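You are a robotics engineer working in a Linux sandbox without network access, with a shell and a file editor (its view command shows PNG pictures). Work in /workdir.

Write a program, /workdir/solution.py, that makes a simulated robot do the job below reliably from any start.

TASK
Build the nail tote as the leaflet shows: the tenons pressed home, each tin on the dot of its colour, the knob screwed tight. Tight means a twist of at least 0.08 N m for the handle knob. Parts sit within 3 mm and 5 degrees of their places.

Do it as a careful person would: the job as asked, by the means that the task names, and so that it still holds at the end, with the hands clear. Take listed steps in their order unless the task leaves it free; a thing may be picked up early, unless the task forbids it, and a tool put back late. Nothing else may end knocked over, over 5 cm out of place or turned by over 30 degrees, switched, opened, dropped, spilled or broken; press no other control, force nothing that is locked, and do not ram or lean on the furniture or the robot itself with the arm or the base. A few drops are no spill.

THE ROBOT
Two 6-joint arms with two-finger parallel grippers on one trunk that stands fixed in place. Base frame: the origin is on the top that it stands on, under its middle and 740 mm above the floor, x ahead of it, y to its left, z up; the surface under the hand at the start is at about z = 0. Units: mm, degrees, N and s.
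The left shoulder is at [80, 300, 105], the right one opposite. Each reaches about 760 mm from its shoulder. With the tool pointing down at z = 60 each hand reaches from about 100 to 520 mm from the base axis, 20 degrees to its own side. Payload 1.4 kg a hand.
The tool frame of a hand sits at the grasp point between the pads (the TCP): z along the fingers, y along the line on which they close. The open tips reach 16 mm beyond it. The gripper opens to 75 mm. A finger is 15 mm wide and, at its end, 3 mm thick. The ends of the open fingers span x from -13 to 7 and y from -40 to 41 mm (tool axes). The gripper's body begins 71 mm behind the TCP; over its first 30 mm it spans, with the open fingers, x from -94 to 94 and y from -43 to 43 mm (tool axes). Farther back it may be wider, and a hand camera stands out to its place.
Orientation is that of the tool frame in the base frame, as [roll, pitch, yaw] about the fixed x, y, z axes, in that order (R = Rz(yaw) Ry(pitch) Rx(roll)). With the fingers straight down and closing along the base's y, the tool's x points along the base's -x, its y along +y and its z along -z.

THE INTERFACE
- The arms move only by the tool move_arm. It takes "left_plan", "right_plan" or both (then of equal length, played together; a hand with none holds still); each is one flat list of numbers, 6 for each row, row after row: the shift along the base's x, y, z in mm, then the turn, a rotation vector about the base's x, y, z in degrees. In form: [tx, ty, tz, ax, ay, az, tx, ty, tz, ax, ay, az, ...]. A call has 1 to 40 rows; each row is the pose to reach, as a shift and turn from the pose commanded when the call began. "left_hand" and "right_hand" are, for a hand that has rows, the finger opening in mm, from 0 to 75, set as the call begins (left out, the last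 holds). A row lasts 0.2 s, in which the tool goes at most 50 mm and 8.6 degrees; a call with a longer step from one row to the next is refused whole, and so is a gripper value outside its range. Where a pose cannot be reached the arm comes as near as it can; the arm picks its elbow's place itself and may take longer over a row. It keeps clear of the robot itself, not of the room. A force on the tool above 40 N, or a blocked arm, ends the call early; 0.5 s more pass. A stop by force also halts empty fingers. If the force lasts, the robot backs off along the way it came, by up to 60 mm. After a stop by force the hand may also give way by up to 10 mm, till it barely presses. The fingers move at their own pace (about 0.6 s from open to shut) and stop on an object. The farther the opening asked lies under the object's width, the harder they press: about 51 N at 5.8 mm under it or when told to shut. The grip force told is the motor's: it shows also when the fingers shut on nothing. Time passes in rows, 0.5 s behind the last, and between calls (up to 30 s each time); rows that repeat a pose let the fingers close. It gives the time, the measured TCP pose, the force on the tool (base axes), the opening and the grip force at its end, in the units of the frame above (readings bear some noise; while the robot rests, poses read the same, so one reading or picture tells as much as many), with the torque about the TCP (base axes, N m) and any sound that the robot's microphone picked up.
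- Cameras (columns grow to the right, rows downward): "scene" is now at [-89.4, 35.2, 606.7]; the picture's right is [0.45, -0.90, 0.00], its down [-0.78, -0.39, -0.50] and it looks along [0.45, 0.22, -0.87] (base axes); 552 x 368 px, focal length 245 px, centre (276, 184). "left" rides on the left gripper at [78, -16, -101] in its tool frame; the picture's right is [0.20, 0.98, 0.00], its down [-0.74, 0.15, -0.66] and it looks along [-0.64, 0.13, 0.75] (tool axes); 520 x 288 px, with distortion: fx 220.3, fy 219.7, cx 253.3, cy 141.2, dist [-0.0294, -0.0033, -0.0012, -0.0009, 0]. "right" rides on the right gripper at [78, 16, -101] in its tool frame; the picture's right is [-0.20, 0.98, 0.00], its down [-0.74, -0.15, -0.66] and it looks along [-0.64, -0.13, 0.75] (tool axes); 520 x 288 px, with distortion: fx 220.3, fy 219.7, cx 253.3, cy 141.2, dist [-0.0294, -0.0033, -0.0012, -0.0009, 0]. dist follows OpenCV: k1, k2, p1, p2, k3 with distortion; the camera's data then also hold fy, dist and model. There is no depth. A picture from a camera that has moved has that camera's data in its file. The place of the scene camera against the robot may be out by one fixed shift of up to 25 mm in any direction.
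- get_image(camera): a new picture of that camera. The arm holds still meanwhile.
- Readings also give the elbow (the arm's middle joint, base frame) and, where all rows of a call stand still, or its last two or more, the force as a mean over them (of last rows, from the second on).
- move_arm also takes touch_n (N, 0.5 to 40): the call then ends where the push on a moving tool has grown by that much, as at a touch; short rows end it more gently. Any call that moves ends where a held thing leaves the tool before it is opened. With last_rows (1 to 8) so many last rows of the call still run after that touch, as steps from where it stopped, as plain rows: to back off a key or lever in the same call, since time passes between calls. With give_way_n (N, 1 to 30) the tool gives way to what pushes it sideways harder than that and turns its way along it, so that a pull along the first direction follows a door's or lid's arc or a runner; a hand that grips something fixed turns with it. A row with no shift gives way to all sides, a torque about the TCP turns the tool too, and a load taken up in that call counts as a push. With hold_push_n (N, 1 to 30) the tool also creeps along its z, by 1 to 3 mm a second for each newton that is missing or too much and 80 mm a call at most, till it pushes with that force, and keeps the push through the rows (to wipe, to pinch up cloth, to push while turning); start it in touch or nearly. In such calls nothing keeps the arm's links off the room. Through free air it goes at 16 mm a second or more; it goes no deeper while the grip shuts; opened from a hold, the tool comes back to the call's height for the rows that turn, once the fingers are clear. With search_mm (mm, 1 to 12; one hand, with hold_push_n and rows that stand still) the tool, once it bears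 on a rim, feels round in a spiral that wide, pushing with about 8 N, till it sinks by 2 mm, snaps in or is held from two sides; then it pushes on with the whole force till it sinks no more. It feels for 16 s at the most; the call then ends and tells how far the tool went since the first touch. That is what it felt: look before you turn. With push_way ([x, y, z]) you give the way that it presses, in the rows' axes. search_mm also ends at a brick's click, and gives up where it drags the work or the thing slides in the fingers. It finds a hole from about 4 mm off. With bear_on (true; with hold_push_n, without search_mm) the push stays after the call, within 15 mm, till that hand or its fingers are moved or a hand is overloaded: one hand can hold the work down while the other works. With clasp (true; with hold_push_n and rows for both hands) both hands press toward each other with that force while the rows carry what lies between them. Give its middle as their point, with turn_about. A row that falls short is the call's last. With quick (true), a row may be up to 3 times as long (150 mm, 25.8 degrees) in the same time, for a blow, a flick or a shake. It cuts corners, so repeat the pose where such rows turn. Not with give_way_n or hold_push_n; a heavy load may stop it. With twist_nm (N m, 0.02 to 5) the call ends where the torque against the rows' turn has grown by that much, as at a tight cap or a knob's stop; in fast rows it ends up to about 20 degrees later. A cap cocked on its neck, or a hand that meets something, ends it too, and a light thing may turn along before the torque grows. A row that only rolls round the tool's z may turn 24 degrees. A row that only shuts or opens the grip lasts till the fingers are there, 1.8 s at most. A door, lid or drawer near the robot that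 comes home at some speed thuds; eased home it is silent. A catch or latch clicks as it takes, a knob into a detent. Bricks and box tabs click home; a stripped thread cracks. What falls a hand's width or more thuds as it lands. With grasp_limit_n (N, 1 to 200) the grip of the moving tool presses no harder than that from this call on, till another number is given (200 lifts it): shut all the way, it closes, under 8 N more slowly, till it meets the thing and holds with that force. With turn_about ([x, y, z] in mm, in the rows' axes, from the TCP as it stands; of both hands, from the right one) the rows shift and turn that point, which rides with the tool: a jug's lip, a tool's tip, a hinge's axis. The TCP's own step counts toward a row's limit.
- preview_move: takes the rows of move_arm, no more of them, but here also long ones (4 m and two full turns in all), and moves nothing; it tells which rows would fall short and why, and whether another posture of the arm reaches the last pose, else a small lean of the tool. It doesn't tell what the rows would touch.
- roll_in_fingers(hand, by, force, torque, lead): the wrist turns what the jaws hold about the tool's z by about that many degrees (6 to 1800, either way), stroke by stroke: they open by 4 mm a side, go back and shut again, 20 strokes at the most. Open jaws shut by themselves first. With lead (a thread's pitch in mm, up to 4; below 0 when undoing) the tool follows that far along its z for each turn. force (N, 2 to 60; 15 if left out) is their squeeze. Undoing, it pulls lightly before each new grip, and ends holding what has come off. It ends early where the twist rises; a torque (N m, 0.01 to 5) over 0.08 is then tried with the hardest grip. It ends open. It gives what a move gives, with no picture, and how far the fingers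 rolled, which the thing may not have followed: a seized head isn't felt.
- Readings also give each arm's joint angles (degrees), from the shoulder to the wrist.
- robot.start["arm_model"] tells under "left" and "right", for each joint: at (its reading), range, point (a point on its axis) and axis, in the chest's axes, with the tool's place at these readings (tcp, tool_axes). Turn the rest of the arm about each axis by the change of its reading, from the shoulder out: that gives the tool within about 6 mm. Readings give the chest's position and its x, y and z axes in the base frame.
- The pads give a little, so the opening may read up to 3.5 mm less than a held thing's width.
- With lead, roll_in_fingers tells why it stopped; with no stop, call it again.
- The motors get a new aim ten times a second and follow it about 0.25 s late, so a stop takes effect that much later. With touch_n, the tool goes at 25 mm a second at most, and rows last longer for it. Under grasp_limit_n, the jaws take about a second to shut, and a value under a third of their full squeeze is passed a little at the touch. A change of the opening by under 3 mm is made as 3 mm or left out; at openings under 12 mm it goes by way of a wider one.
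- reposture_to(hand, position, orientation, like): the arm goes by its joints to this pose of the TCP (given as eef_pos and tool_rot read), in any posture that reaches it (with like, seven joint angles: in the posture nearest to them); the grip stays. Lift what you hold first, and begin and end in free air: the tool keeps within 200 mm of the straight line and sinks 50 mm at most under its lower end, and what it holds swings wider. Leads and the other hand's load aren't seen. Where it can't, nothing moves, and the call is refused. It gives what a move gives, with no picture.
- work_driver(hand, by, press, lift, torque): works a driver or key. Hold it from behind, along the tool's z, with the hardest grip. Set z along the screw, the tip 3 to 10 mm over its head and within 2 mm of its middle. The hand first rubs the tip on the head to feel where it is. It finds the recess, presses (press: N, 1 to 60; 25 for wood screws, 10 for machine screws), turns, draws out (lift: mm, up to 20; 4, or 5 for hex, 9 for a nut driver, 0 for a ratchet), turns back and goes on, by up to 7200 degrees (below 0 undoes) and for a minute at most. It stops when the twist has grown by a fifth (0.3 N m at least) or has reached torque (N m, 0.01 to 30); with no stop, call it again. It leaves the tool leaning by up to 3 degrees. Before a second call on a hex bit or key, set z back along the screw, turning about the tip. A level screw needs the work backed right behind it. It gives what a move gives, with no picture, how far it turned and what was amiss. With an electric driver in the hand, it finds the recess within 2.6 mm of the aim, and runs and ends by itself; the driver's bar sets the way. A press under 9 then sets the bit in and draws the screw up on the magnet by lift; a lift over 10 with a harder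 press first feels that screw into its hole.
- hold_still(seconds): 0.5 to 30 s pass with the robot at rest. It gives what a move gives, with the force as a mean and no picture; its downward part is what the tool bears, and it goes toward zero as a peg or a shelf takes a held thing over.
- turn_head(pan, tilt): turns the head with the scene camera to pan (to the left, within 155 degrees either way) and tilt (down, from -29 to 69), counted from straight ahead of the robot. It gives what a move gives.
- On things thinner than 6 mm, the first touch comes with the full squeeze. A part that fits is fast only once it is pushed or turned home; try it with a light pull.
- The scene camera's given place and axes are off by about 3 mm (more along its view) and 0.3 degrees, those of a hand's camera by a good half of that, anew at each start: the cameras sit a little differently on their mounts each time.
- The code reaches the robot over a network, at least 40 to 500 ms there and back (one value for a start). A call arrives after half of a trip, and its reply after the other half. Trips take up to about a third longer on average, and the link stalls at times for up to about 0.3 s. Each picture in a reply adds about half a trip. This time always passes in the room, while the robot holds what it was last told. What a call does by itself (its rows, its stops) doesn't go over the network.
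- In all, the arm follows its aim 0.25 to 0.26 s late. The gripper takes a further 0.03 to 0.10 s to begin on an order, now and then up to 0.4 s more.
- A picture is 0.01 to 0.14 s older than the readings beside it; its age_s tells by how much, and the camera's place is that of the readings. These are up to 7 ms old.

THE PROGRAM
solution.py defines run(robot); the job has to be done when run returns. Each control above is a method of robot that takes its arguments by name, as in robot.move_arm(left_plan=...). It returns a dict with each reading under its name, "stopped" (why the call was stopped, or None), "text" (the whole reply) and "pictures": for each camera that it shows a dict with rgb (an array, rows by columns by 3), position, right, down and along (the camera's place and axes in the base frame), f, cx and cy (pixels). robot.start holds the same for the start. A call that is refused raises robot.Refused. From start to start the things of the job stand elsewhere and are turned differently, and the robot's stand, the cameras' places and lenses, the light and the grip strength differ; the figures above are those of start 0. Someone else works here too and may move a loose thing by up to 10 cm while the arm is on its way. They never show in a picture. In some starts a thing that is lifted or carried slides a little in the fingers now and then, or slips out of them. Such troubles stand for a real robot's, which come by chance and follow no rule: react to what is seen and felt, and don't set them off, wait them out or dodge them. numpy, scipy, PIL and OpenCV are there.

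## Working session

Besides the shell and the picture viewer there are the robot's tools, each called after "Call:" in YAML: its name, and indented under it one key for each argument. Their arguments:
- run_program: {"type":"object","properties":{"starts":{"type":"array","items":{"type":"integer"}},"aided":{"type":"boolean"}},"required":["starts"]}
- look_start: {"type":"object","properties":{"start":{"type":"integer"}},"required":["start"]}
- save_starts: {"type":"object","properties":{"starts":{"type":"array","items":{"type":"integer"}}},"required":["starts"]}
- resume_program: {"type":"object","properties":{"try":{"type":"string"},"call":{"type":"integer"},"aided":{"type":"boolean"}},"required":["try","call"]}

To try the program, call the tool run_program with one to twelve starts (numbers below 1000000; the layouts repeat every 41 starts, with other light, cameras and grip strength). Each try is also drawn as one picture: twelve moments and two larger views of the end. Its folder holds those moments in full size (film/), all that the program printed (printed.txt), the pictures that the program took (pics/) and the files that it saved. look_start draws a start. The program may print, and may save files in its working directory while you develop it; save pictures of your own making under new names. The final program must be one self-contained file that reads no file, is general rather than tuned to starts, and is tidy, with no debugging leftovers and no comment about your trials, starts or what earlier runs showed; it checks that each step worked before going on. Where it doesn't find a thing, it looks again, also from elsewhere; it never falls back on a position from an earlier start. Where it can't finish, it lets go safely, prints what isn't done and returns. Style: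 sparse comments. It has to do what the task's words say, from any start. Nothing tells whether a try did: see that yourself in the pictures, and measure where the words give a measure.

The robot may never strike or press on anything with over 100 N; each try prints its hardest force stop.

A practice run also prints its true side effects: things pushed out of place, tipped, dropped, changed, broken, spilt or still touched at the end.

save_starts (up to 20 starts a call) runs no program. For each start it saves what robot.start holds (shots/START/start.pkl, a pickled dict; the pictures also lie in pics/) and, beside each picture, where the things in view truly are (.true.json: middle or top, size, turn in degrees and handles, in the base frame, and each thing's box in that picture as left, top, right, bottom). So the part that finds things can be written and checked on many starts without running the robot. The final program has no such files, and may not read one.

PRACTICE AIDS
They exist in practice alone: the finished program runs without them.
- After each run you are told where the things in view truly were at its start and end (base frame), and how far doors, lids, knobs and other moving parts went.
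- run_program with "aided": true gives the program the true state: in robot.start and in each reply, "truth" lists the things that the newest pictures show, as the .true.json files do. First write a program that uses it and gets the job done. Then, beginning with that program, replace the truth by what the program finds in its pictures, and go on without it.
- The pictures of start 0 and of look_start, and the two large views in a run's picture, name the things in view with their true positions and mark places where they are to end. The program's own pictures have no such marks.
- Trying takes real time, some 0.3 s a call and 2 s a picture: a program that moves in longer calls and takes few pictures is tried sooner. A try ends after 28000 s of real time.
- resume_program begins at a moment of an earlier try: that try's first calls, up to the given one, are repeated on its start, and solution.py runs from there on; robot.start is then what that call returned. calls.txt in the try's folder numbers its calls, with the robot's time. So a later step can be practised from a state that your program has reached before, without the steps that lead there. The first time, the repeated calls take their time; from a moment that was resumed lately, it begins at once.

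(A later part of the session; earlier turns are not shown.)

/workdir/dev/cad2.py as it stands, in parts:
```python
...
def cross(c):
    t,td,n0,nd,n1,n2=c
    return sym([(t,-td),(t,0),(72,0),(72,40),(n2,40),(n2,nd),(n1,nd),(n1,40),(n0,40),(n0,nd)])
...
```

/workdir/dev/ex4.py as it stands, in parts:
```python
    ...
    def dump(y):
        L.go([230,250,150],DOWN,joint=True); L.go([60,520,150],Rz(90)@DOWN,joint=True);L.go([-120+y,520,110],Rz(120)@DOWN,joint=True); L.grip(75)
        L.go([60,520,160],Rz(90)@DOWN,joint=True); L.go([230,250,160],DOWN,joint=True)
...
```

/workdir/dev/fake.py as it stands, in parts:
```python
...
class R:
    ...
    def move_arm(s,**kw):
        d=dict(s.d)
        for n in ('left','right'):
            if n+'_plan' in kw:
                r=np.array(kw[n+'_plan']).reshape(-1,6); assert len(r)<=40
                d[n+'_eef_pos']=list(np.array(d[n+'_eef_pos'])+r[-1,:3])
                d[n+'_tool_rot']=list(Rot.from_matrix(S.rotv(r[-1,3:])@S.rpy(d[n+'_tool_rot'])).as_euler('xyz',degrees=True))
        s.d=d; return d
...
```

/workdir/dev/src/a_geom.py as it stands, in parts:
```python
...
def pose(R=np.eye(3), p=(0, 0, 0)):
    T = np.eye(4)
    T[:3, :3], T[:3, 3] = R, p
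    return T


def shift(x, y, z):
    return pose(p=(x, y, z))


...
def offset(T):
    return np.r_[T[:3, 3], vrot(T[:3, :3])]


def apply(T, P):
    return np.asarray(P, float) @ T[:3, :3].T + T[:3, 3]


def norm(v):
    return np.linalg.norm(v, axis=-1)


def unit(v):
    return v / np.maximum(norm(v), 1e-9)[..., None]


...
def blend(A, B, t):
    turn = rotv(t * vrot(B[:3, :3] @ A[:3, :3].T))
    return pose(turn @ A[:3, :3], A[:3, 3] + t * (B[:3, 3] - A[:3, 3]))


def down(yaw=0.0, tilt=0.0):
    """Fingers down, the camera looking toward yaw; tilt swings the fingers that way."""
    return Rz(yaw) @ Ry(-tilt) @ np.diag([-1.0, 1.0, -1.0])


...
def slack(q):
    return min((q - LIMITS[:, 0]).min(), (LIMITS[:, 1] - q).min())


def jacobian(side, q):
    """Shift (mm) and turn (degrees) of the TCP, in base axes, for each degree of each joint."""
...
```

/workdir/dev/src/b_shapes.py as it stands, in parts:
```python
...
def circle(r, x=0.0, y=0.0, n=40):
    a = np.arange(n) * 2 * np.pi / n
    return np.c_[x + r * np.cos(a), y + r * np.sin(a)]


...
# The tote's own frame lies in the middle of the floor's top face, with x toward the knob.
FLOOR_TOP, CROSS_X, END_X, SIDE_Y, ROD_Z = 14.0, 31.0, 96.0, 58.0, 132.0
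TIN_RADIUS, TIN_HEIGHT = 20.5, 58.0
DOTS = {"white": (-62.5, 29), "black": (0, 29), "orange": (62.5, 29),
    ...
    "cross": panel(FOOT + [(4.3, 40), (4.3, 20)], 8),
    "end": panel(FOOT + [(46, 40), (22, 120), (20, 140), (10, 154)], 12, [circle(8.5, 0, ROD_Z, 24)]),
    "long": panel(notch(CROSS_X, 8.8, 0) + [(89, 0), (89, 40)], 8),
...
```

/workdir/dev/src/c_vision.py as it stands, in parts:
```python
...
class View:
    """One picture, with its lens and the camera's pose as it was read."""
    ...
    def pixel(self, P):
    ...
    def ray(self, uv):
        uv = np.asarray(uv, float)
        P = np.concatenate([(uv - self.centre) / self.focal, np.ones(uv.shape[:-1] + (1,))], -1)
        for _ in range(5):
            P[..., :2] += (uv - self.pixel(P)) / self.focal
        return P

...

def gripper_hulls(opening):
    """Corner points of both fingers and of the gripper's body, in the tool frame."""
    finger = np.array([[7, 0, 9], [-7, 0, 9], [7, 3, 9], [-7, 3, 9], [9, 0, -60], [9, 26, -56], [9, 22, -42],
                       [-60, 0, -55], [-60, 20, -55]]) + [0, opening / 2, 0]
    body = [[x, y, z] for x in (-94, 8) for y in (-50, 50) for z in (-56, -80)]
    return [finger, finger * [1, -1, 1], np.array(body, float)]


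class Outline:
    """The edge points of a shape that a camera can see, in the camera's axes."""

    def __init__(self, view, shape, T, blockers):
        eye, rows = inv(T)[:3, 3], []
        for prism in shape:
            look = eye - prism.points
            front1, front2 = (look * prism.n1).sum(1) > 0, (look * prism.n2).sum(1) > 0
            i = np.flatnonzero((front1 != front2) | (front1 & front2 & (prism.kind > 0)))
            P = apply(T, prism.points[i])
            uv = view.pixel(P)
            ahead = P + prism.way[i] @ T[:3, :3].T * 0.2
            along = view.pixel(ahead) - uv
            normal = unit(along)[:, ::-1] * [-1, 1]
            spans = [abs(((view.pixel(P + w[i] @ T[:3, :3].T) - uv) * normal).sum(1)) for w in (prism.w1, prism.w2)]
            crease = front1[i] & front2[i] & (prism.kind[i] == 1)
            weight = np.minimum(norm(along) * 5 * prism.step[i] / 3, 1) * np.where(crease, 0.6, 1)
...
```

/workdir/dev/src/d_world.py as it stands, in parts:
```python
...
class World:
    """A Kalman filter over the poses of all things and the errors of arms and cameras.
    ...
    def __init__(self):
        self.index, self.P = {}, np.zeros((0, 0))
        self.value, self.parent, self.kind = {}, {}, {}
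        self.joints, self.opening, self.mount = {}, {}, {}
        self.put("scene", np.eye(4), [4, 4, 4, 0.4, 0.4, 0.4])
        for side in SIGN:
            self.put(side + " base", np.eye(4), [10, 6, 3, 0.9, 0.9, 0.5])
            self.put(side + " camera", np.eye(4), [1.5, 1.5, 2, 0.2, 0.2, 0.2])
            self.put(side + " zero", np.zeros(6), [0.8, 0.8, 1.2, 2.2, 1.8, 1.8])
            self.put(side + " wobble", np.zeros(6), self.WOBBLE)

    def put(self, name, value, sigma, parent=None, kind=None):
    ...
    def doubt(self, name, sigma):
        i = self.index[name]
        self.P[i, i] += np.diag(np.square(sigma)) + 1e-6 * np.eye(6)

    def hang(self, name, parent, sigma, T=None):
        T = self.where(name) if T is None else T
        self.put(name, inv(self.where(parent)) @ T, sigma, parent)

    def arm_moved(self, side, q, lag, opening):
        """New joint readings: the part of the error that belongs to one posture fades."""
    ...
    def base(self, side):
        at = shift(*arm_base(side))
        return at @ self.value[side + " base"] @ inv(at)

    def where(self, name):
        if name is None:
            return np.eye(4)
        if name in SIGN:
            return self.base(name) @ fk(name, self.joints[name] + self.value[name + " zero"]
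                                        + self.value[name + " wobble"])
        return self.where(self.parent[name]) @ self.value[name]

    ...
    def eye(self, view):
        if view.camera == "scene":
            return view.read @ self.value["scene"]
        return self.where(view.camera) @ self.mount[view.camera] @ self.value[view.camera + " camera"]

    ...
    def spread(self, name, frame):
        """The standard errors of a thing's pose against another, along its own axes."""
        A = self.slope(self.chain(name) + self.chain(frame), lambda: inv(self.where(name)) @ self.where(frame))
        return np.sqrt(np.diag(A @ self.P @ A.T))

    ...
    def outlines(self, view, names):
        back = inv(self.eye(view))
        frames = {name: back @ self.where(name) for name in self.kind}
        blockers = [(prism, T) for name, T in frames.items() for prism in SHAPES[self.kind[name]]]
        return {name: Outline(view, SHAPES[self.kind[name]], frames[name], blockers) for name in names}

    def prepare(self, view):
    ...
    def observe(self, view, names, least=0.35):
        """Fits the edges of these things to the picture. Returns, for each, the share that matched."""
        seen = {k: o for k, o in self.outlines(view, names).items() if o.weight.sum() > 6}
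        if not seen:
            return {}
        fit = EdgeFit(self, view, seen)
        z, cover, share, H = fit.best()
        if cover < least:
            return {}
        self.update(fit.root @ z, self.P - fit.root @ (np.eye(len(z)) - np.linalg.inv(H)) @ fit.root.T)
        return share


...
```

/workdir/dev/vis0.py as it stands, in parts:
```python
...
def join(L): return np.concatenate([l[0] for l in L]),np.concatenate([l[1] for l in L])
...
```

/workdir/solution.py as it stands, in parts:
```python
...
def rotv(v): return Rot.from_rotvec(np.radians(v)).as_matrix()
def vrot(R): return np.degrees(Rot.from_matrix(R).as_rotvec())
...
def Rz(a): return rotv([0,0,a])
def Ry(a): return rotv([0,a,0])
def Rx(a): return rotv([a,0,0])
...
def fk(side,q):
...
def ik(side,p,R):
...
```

View /tmp/a.png

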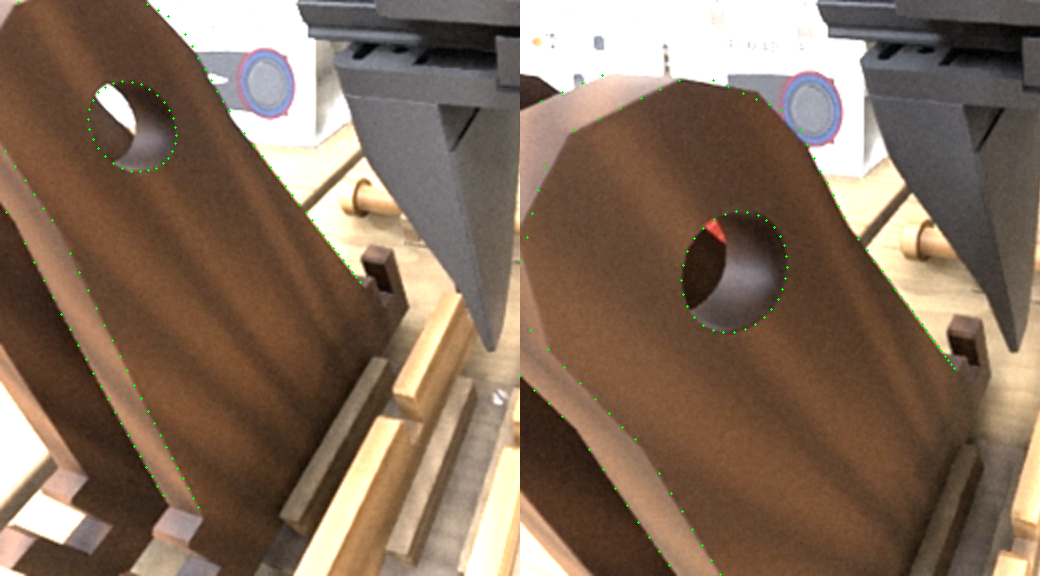

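```bash
cd /workdir/dev
python3 - <<'EOF'
import re
s=open('src/b_shapes.py').read()
s=s.replace('96.0, 58.0, 132.0','96.0, 58.0, 130.0').replace('(22, 120), (20, 140), (10, 154)','(23, 120), (20, 144), (9, 154)').replace('TIN_HEIGHT = 20.5','TIN_HEIGHT = 20.0')
open('src/b_shapes.py','w').write(s)
s=open('src/c_vision.py').read()
a=s.index('def gripper_hulls'); b=s.index('class Outline')
s=s[:a]+'''def gripper_hulls(opening):
    """Corner points of both fingers and of the gripper's body, in the tool frame."""
    finger = np.array([[6, 0, 16], [-7, 0, 16], [6, 3, 16], [-7, 3, 16], [7, 0, -66], [7, 26, -66], [7, 21, -44],
                       [-45, 0, -30], [-60, 0, -66], [-60, 20, -66]]) + [0, opening / 2, 0]
    body = [[x, y, z] for x in (-94, 8) for y in (-50, 50) for z in (-62, -85)]
    return [finger, finger * [1, -1, 1], np.array(body, float)]


class FingerOutline:
    """The silhouette of a hand's fingers in its own camera, at the tool's pose T."""

    LINES = [([6.3, 3.1, 13], [6.2, 6.15, -4], 7), ([6.45, 9.05, -16], [6.5, 18.2, -38], 10),
             ([-9.6, -0.25, 10], [-36.5, 1.3, -20], 14), ([5.5, 0.5, 16.1], [5.5, 2.5, 16.1], 2)]

    def __init__(self, opening, T):
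        rows = []
        for (a, b, n), s in itertools.product(self.LINES, (1, -1)):
            a, b = ((np.array(p) + [0, opening / 2, 0]) * [1, s, 1] for p in (a, b))
            rows += [np.r_[a + (b - a) * t, a + (b - a) * (t + 0.01)] for t in (np.arange(n) + 1) / (n + 1)]
        rows = np.array(rows)
        self.points, self.ahead, self.weight = apply(T, rows[:, :3]), apply(T, rows[:, 3:]), np.ones(len(rows))


'''+s[b:]
open('src/c_vision.py','w').write(s)
s=open('src/d_world.py').read()
s=s.replace('[1.5, 1.5, 2, 0.2, 0.2, 0.2]','[1.3, 1.3, 2.3, 0.15, 0.15, 0.15]')
s=s.replace('''        if not seen:
            return {}
        fit =''','''        return self.fit(view, seen, least) if seen else {}

    def observe_fingers(self, view):
        """Finds how a hand's camera sits on its mount. The view must not be masked yet."""
        side = view.camera
        return self.fit(view, {side: FingerOutline(self.opening[side], inv(self.eye(view)) @ self.where(side))}, 0.4)

    def fit(self, view, seen, least):
        fit =''')
open('src/d_world.py','w').write(s)
EOF
cat > src/e_rig.py <<'EOF'
# ---------------------------------------------------------------- moving the arms

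class Trouble(Exception):
    """A step did not work."""


class Arm:
    """One arm's readings and its command. The joints stick: each trails its command by about BAND."""

    BAND = np.array([0.5, 1.25, 1.15, 0.9, 0.8, 0.85])

    def __init__(self, side):
        self.side, self.command, self.lost = side, None, True
        self.band, self.bias = self.BAND.copy(), np.zeros(6)

    def read(self, reply):
        roll, pitch, yaw = reply[self.side + "_tool_rot"]
        self.pose = pose(Rz(yaw) @ Ry(pitch) @ Rx(roll), reply[self.side + "_eef_pos"])
        self.q = ik(self.side, self.pose)
        self.opening = float(reply[self.side + "_gripper_width"])
        self.force = np.array(reply[self.side + "_ft_force"], float)
        if self.command is None:
            self.command = self.pose

    @property
    def aim(self):
        return ik(self.side, self.command)

    def lead(self, path):
        """Joint commands that draw the joints along this path in spite of their friction."""
        at, aim, out = self.q.copy(), self.aim, []
        for q in path:
            moves = abs(q - at) > 0.1
            aim = np.where(moves, q + self.bias + self.band * np.sign(q - at), aim)
            at = np.where(moves, q, at)
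            out.append(aim)
        return out

    def learn(self, way):
        """Adapts to the lag of the joints that have just been moving the given way."""
        miss = np.clip(self.aim - self.q - self.bias - self.band * way, -1, 1) * abs(way)
        self.bias += 0.15 * miss
        self.band = np.clip(self.band + 0.1 * miss * way, 0.5 * self.BAND, 1.6 * self.BAND)


class Rig:
    """The robot as the job uses it: poses are true ones, as far as the filter knows them."""

    def __init__(self, robot):
        self.robot, self.world = robot, World()
        self.arms = {side: Arm(side) for side in SIGN}
        self.take(robot.start)

    def take(self, reply):
        self.reply = reply
        for side, arm in self.arms.items():
            arm.read(reply)
            self.world.arm_moved(side, arm.q, arm.aim - arm.q - arm.bias, arm.opening)
        return reply

    def view(self, camera, picture=None, masked=True):
        view = View(camera, picture or self.robot.get_image(camera=camera)["pictures"][camera])
        if camera in SIGN and camera not in self.world.mount:
            self.world.mount[camera] = inv(self.arms[camera].pose) @ view.read
        return self.world.prepare(view) if masked else view

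    def send(self, side, aims, opening=None, **options):
        """Plays joint commands as rows, 40 to a call. Returns the last reply."""
        arm, poses = self.arms[side], []
        last = arm.command
        for q in aims:
            T = fk(side, np.clip(q, LIMITS[:, 0] + 0.7, LIMITS[:, 1] - 0.7))
            step = offset(inv(last) @ T)
            n = int(max(norm(step[:3]) / 46, norm(step[3:]) / 8)) + 1
            poses += [blend(last, T, (k + 1) / n) for k in range(n)]
            last = T
        for first in range(0, len(poses), 40):
            chunk, start = poses[first:first + 40], arm.command
            rows = [np.r_[T[:3, 3] - start[:3, 3], vrot(T[:3, :3] @ start[:3, :3].T)] for T in chunk]
            call = {side + "_plan": [float(v) for v in np.ravel(rows)], **options}
            if opening is not None:
                call[side + "_hand"] = float(opening)
            reply = self.robot.move_arm(**call)
            arm.command = chunk[-1]
            if reply["stopped"] or "out of reach" in reply["text"] or "hold_push_n" in options:
                arm.command, arm.lost = None, True
            self.take(reply)
            if arm.lost:
                break
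        return self.reply

    def anchor(self, side):
        """Sets the arm's command afresh where it stands in free air."""
        arm = self.arms[side]
        reply = self.robot.reposture_to(hand=side, position=list(self.reply[side + "_eef_pos"]),
                                        orientation=list(self.reply[side + "_tool_rot"]),
                                        like=list(self.reply[side + "_joint angles"]))
        arm.command, arm.lost = arm.pose, False
        self.take(reply)

    def reading_for(self, side, T):
        arm, world = self.arms[side], self.world
        back = inv(world.base(side))
        q = arm.q + ik(side, back @ T) - ik(side, back @ world.where(side))
        return q - sag(side, q) + sag(side, arm.q)

    def follow(self, side, path, opening=None, **options):
        arm = self.arms[side]
        before = ([arm.q] + list(path))[max(0, len(path) - 3)]
        reply = self.send(side, arm.lead(path), opening, **options)
        if not arm.lost:
            arm.learn(np.sign(path[-1] - before) * (abs(path[-1] - before) > 0.5))
        return reply

    @staticmethod
    def easing(rows):
        """Shares of the way, row by row, for a move that starts and ends gently."""
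        n = int(np.ceil(rows)) + (2 if rows > 1 else 0)
        speed = np.minimum(np.minimum(np.arange(n) + 1, n - np.arange(n) - 0.5) / 2.2, 1)
        return np.cumsum(speed) / speed.sum()

    def line(self, side, T, pace=25.0, opening=None, **options):
        start = self.world.where(side)
        step = offset(inv(start) @ T)
        shares = self.easing(max(norm(step[:3]) / pace, norm(step[3:]) / (pace / 5), 0.1))
        return self.follow(side, [self.reading_for(side, blend(start, T, t)) for t in shares], opening, **options)

    def swing(self, side, T, pace=36.0, opening=None):
        start, goal = self.arms[side].q, self.reading_for(side, T)
        tools = [fk(side, start + (goal - start) * t) for t in np.linspace(0, 1, 9)]
        steps = np.array([offset(inv(a) @ b) for a, b in zip(tools, tools[1:])])
        shares = self.easing(8 * max(norm(steps[:, :3]).max() / pace, norm(steps[:, 3:]).max() / (pace / 5.5), 0.01))
        return self.follow(side, [start + (goal - start) * t for t in shares], opening)

    def miss(self, side, T, point=(0, 0, 0)):
        """How far a point of the tool, and the tool's turn, are from where they would be at pose T."""
        now = self.world.where(side)
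        return np.r_[apply(T, point) - apply(now, point), vrot(T[:3, :3] @ now[:3, :3].T)]

    def settle(self, side, T, within=0.7, point=(0, 0, 0), weights=(1, 1, 0.4, 1, 1, 1), tries=5):
        """Closes the last millimetre, with as few joints as will do."""
        arm, weights = self.arms[side], np.array(weights, float)
        for _ in range(tries):
            miss = self.miss(side, T, point) * weights
            if norm(miss) < within:
                return True
            J = jacobian(side, arm.q)
            J[:3] += np.radians(np.cross(J[3:].T, arm.pose[:3, :3] @ point)).T
            J *= weights[:, None]
            best = (np.inf, None)
            for free in itertools.product((False, True), repeat=6):
                free = np.array(free)
                step = np.zeros(6)
                step[free] = np.linalg.lstsq(J[:, free], miss, rcond=None)[0]
                cost = norm(J @ step - miss) ** 2 + (0.13 * norm(J.T[free])) @ (0.13 * norm(J.T[free]))
                best = min(best, (cost, step), key=lambda b: b[0])
            step, lag = best[1], arm.aim - arm.q - arm.bias
            way = np.sign(step)
            ahead = np.maximum(lag * way, arm.band) + abs(step) + World.PLAY * (1 - np.tanh(3 * lag * way))
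            self.send(side, [np.where(step == 0, arm.aim, arm.q + arm.bias + way * ahead)] * 2)
        return norm(self.miss(side, T, point) * weights) < within

    def grip(self, side, opening, **options):
        self.send(side, [self.arms[side].aim] * 4, opening, **options)
        return self.arms[side].opening


EOF
cat > dbg.py <<'EOF'
# ---- development helpers
import pickle, time
np.set_printoptions(precision=2,suppress=True,linewidth=200)
NPIC=[0]
def notes(r): return [l for l in r['text'].split('\n') if not l.startswith(('left_','right_','chest','head','clock','left joints','right joints'))]
def snap(rig,v,names,tag=''):
    w=rig.world; k=2; im=cv2.resize(v.rgb,None,fx=k,fy=k,interpolation=cv2.INTER_CUBIC)
    for o in w.outlines(v,names).values():
        for u in v.pixel(o.points): cv2.circle(im,(int((u[0]+.5)*k),int((u[1]+.5)*k)),0,(0,255,255),-1)
    NPIC[0]+=1
    cv2.imwrite('o%03d_%s_%s.jpg'%(NPIC[0],v.camera[0],tag),(im if v.camera=='scene' else im[::-1,::-1])[...,::-1],[1,93])
def see(rig,cam,names,tag=''):
    v=rig.view(cam); r=rig.world.observe(v,names); snap(rig,v,names,tag)
    print('  see',NPIC[0],cam,tag,' '.join('%s %.2f'%kv for kv in r.items())); return r
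def keep(rig,name):
    pickle.dump((rig.world,rig.arms),open('/workdir/dev/state_%s.pkl'%name if False else 'state_%s.pkl'%name,'wb'))
def from_truth(w,truth,sig=.5):
    cnt={}
    for t in truth:
        n=t['name']; c=np.array(t['centre']); s=[sig,sig,.1,.1,.1,sig]
        def num(k): cnt[k]=cnt.get(k,0)+1; return '%s %d'%(k,cnt[k])
        if n=='tote floor': w.put('floor',pose(Rz(t['yaw']),c+[0,0,7]),s,kind='floor')
        elif n=='long divider': w.put('long',pose(Rz(t['yaw']),c-[0,0,20]),[1,1,.3,2,.1,.5],kind='long')
        elif n=='tote side': w.put(num('side'),pose(Rz(t['yaw']),c-[0,0,20]),[1,1,.3,2,.1,.5],kind='side')
        elif n=='cross divider': w.put(num('cross'),pose(Rz(t['yaw']+90),c-[0,0,14]),[1,1,.3,2,.1,.5],kind='cross')
        elif n=='tote end': w.put(num('end'),pose(Rz(t['yaw']+90),c-[0,0,71]),[1,1,.3,2,.1,.5],kind='end')
        elif n=='handle rod': w.put('rod',pose(Rz(-90),c),[1,1,1,.1,.5,.5],kind='rod')
        elif n.endswith('tin'): w.put(n.split()[0],pose(p=c-[0,0,29]),s,kind='tin')
        elif n=='handle knob': w.put('knob',pose(p=c-[0,0,11]),s,kind='knob')
def aim_camera(rig,side,eye,target,row=60):
    w=rig.world; X=w.mount[side]; d=unit(np.array(target,float)-eye); ray=X[:3,:3]@unit(np.array([0,(row-141)/220,1])); best=None
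    ax=np.cross(ray,d); R0=rotv(unit(ax)*np.degrees(np.arctan2(norm(ax),ray@d)))
    for a in range(0,360,3):
        R=rotv(d*a)@R0; T=pose(R,eye-R@X[:3,3]); sc=min(slack(ik(side,T)),8)-abs(R[2,1])*10+T[2,3]*.02
        if best is None or sc>best[0]: best=(sc,T)
    return best[1]
EOF
cat > ex6.py <<'EOF'
def run(robot):
    rig=Rig(robot); w=rig.world; from_truth(w,robot.start['truth'])
    for s in SIGN:
        print(w.observe_fingers(rig.view(s,robot.start['pictures'][s],False)),offset(w.value[s+' camera']))
        rig.anchor(s); print(notes(rig.reply),rig.arms[s].aim-rig.arms[s].q)
    F=w.where('floor'); c=F[:3,3]
    rig.line('left',pose(down(0,10),[390,280,160]))
    for p,y,t in (([40,40,120],0,0),([20,-10,100],-60,-0),([-30,60,110],10,10)):
        rig.swing('left',pose(down(y,t),c+p)); see(rig,'left',['floor','long','side 1','side 2','cross 1','cross 2'])
    rig.line('right',pose(down(0,15),[390,-280,170]))
    for e in ([-60,-260,200],[40,-250,170]):
        rig.swing('right',aim_camera(rig,'right',c+e,c+[0,0,20])); see(rig,'right',['floor','cross 1','end 1'])
    G=pose(down(),[18,0,34])
    T=w.where('cross 1')@G
    rig.swing('left',shift(0,0,45)@T,opening=24); rig.settle('left',shift(0,0,45)@T,1.5); see(rig,'left',['floor','cross 1','cross 2'],'above')
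    T=w.where('cross 1')@G; rig.line('left',T,12); print('miss',rig.miss('left',T)); rig.settle('left',T); print('miss',rig.miss('left',T))
    print(rig.grip('left',0)); w.doubt('cross 1',[.3,1,.2,2,.1,1]); see(rig,'left',['floor','cross 1','cross 2'],'gripped')
    w.hang('cross 1','left',[.5,.5,.5,1,.5,.5]); print('in hand',offset(G@w.value['cross 1']))
    rig.line('left',shift(0,0,60)@T,15)
    S=pose(Rz(90),[-CROSS_X,0,0])
    def goal(h): return w.where('floor')@shift(0,0,h)@S@inv(w.value['cross 1'])
    def rel(): return offset(inv(w.where('floor')@S)@w.where('cross 1'))
    rig.line('left',goal(60)); 
    rig.line('left',goal(20),12)
    for k in range(2):
        see(rig,'left',['floor','cross 1'],'hover'); print(rel(),w.spread('cross 1','floor')); see(rig,'right',['floor','cross 1'],'hover'); print(rel(),w.spread('cross 1','floor'),'in hand',offset(G@w.value['cross 1']))
        tip=apply(w.value['cross 1'],[0,0,-12])
        for i in range(4):
            ok=rig.settle('left',goal(16-k*2),.5,tip,tries=1); print(ok,rel(),rig.arms['left'].aim-rig.arms['left'].q)
    print('band',rig.arms['left'].band,rig.arms['left'].bias)
    see(rig,'left',['floor','cross 1'],'hover'); print(rel())
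    arm=rig.arms['left']; q0=arm.q.copy(); P0=w.where('left')
    for d in (3,6,10,15,20,30,40,50):
        r=rig.follow('left',[rig.reading_for('left',shift(0,0,-d)@P0)]*2)
        print(d,rel(),'F',arm.force,r['left_ft_torque'],arm.aim-arm.q,r['stopped'],notes(r))
        if d in(10,30,50): see(rig,'right',['floor','cross 1'],'push'); see(rig,'left',['floor','cross 1'],'push'); print(rel())
        if arm.lost: break
EOF
cat src/*.py dbg.py ex6.py > ../solution.py
```

```text
(no output)
```

Call:
run_program:
  starts: [3]
  aided: true

```text
start 3: the program ran to its end; ended at 60 s after 50 calls; force stops 0; side effects: nt cross1 is still touched; picture: runs/009_start3/film.png
truly, at the start (base frame, mm): tote floor middle [260.0, 70.0, 7.0], turned -90.0 degrees; long divider middle [385.0, 40.0, 24.0], turned -90.0 degrees; tote side middle [425.0, 40.0, 24.0], turned -90.0 degrees; tote side middle [465.0, 40.0, 24.0], turned -90.0 degrees; red nail tin middle [400.0, -234.0, 29.0], turned 117.0 degrees; yellow nail tin middle [264.0, -120.0, 29.0], turned 79.0 degrees; blue nail tin middle [329.0, -109.0, 29.0], turned -79.0 degrees; white nail tin middle [126.0, -45.0, 29.0], turned -54.0 degrees; black nail tin middle [329.0, -195.0, 29.0], turned 174.0 degrees; orange nail tin middle [171.0, -226.0, 29.0], turned -164.0 degrees; handle rod middle [409.0, 290.0, 22.0], turned 0.0 degrees; cross divider middle [260.0, 247.0, 30.0], turned -90.0 degrees; cross divider middle [260.0, 289.0, 30.0], turned -90.0 degrees; tote end middle [260.0, 331.0, 87.0], turned -90.0 degrees; tote end middle [260.0, 373.0, 87.0], turned -90.0 degrees; handle knob middle [134.0, 156.0, 11.0], turned -103.0 degrees
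truly, at the end (base frame, mm): tote floor middle [260.0, 70.0, 7.0], turned -90.0 degrees; long divider middle [385.0, 40.0, 24.0], turned -90.0 degrees; tote side middle [425.0, 40.0, 24.0], turned -90.0 degrees; tote side middle [465.0, 40.0, 24.0], turned -90.0 degrees; red nail tin middle [400.0, -234.0, 29.0], turned 117.0 degrees; yellow nail tin middle [264.0, -120.0, 29.0], turned 79.0 degrees; blue nail tin middle [329.0, -109.0, 29.0], turned -79.0 degrees; white nail tin middle [126.0, -45.0, 29.0], turned -54.0 degrees; black nail tin middle [329.0, -195.0, 29.0], turned 174.0 degrees; orange nail tin middle [171.0, -226.0, 29.0], turned -164.0 degrees; handle rod middle [409.0, 290.0, 22.0], turned 0.0 degrees; cross divider middle [260.0, 101.0, 28.0], turned -90.0 degrees; cross divider middle [260.0, 289.0, 30.0], turned -90.0 degrees; tote end middle [260.0, 331.0, 87.0], turned -90.0 degrees; tote end middle [260.0, 373.0, 87.0], turned -90.0 degrees; handle knob middle [134.0, 156.0, 11.0], turned -103.0 degrees
 0.4  -0.27  0.7   0.02 -0.19]
False [-0.18  0.47 14.88 -0.38 -0.22 -0.06] [ 0.09  1.28  0.41 -0.54  0.36 -0.87]
False [-0.25  0.35 13.56 -0.21  0.1   0.16] [ 0.11  0.87  0.55 -0.61  0.4   0.96]
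False [ 0.02  0.04 14.01 -0.37 -0.01  0.5 ] [ 0.16 -1.42  0.45 -0.51  0.45  0.7 ]
False [ 0.2   0.77 14.39 -0.43 -0.14 -0.18] [ 0.17 -1.52  0.41 -0.46  0.43 -0.81]
  see 10 left hover floor 0.86 cross 1 0.56
[-0.3   0.94 14.79 -0.5  -0.07 -0.26] [0.2  0.08 0.2  0.12 0.23 0.17]
  see 11 right hover floor 0.86 cross 1 0.71
[-0.27  0.94 14.86 -0.49 -0.06 -0.25] [0.15 0.08 0.15 0.12 0.18 0.16] in hand [ 0.06  0.35 -0.23  0.58  0.04 -0.13]
False [-0.42  0.3  15.04 -0.42 -0.14  0.26] [ 0.11 -1.46  0.4  -0.48  0.32  0.87]
False [-0.43  0.15 15.05 -0.42 -0.14  0.37] [ 0.1  -1.46  0.4  -0.48  0.33  0.77]
False [-0.52  0.06 15.12 -0.42 -0.24  0.35] [ 0.06 -1.36  0.32 -0.42  0.27  0.73]
False [-0.14 -0.09 15.39 -0.5  -0.36  0.16] [ 0.06 -1.31  0.35 -0.36  0.27 -1.14]
band [0.48 1.12 1.12 0.98 0.82 1.03] [-0.04 -0.12 -0.15 -0.06 -0.03 -0.14]
  see 12 left hover floor 0.83 cross 1 0.39
[ 0.09  0.23 15.56 -0.48 -0.36  0.3 ]
3 [ 0.44  0.48 11.19 -0.44 -0.35  0.1 ] F [-0.1  0.6  1.1] [0.01, 0.01, 0.05] [ 0.07  0.74  0.86 -0.81  0.24 -0.93] None []
6 [ 0.72  0.81  8.79 -0.57 -0.35  0.05] F [0.1 1.  1.7] [0.04, 0.05, -0.07] [ 0.16  0.68  0.85 -0.8   0.33  1.01] None []
10 [ 0.08  0.8   5.77 -0.58 -0.46  0.12] F [1.3 0.6 2.7] [0.04, 0.07, -0.17] [ 0.44  1.2   0.75 -0.87  0.27  1.14] None []
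  see 13 right push floor 0.85 cross 1 0.65
  see 14 left push floor 0.83 cross 1 0.37
[-0.11  0.45  5.11 -0.55 -0.42  0.12]
15 [ 0.27  0.52  0.97 -0.45 -0.43  0.12] F [1.3 0.6 4.3] [0.01, 0.14, -0.07] [ 0.43  1.04  0.95 -1.03  0.19  1.04] None []
20 [ 0.26  0.41  0.88 -0.45 -0.43  0.12] F [2.1 1.  8.8] [0.06, 0.17, -0.06] [ 0.41  1.34  1.75 -2.13  0.19  1.04] None []
30 [ 0.07  0.12  0.62 -0.66 -0.64  0.11] F [ 4.7 -0.3 17.7] [0.08, 0.25, -0.09] [ 0.39  2.31  3.07 -4.18  0.23  1.02] None []
  see 15 right push floor 0.85 cross 1 0.70
  see 16 left push floor 0.82 cross 1 0.32
[-0.12  0.38  1.14 -0.67 -0.63  0.09]
40 [-0.23  0.39 -0.89 -0.89 -0.84  0.09] F [ 5.1  0.2 22.3] [0.52, 0.43, -0.17] [ 0.41  3.67  4.02 -5.92  0.27  1.06] None ['heard: snap']
50 [-1.13  0.69 -2.47 -1.08 -1.15  0.08] F [ 5.4  0.4 30.5] [0.64, 0.36, -0.17] [ 0.35  5.24  4.68 -7.53  0.25  1.02] None []
  see 17 right push floor 0.81 cross 1 0.61
  see 18 left push floor 0.81 cross 1 0.35
[ 0.72 -0.32 -0.68 -1.32 -1.59  0.04]
```

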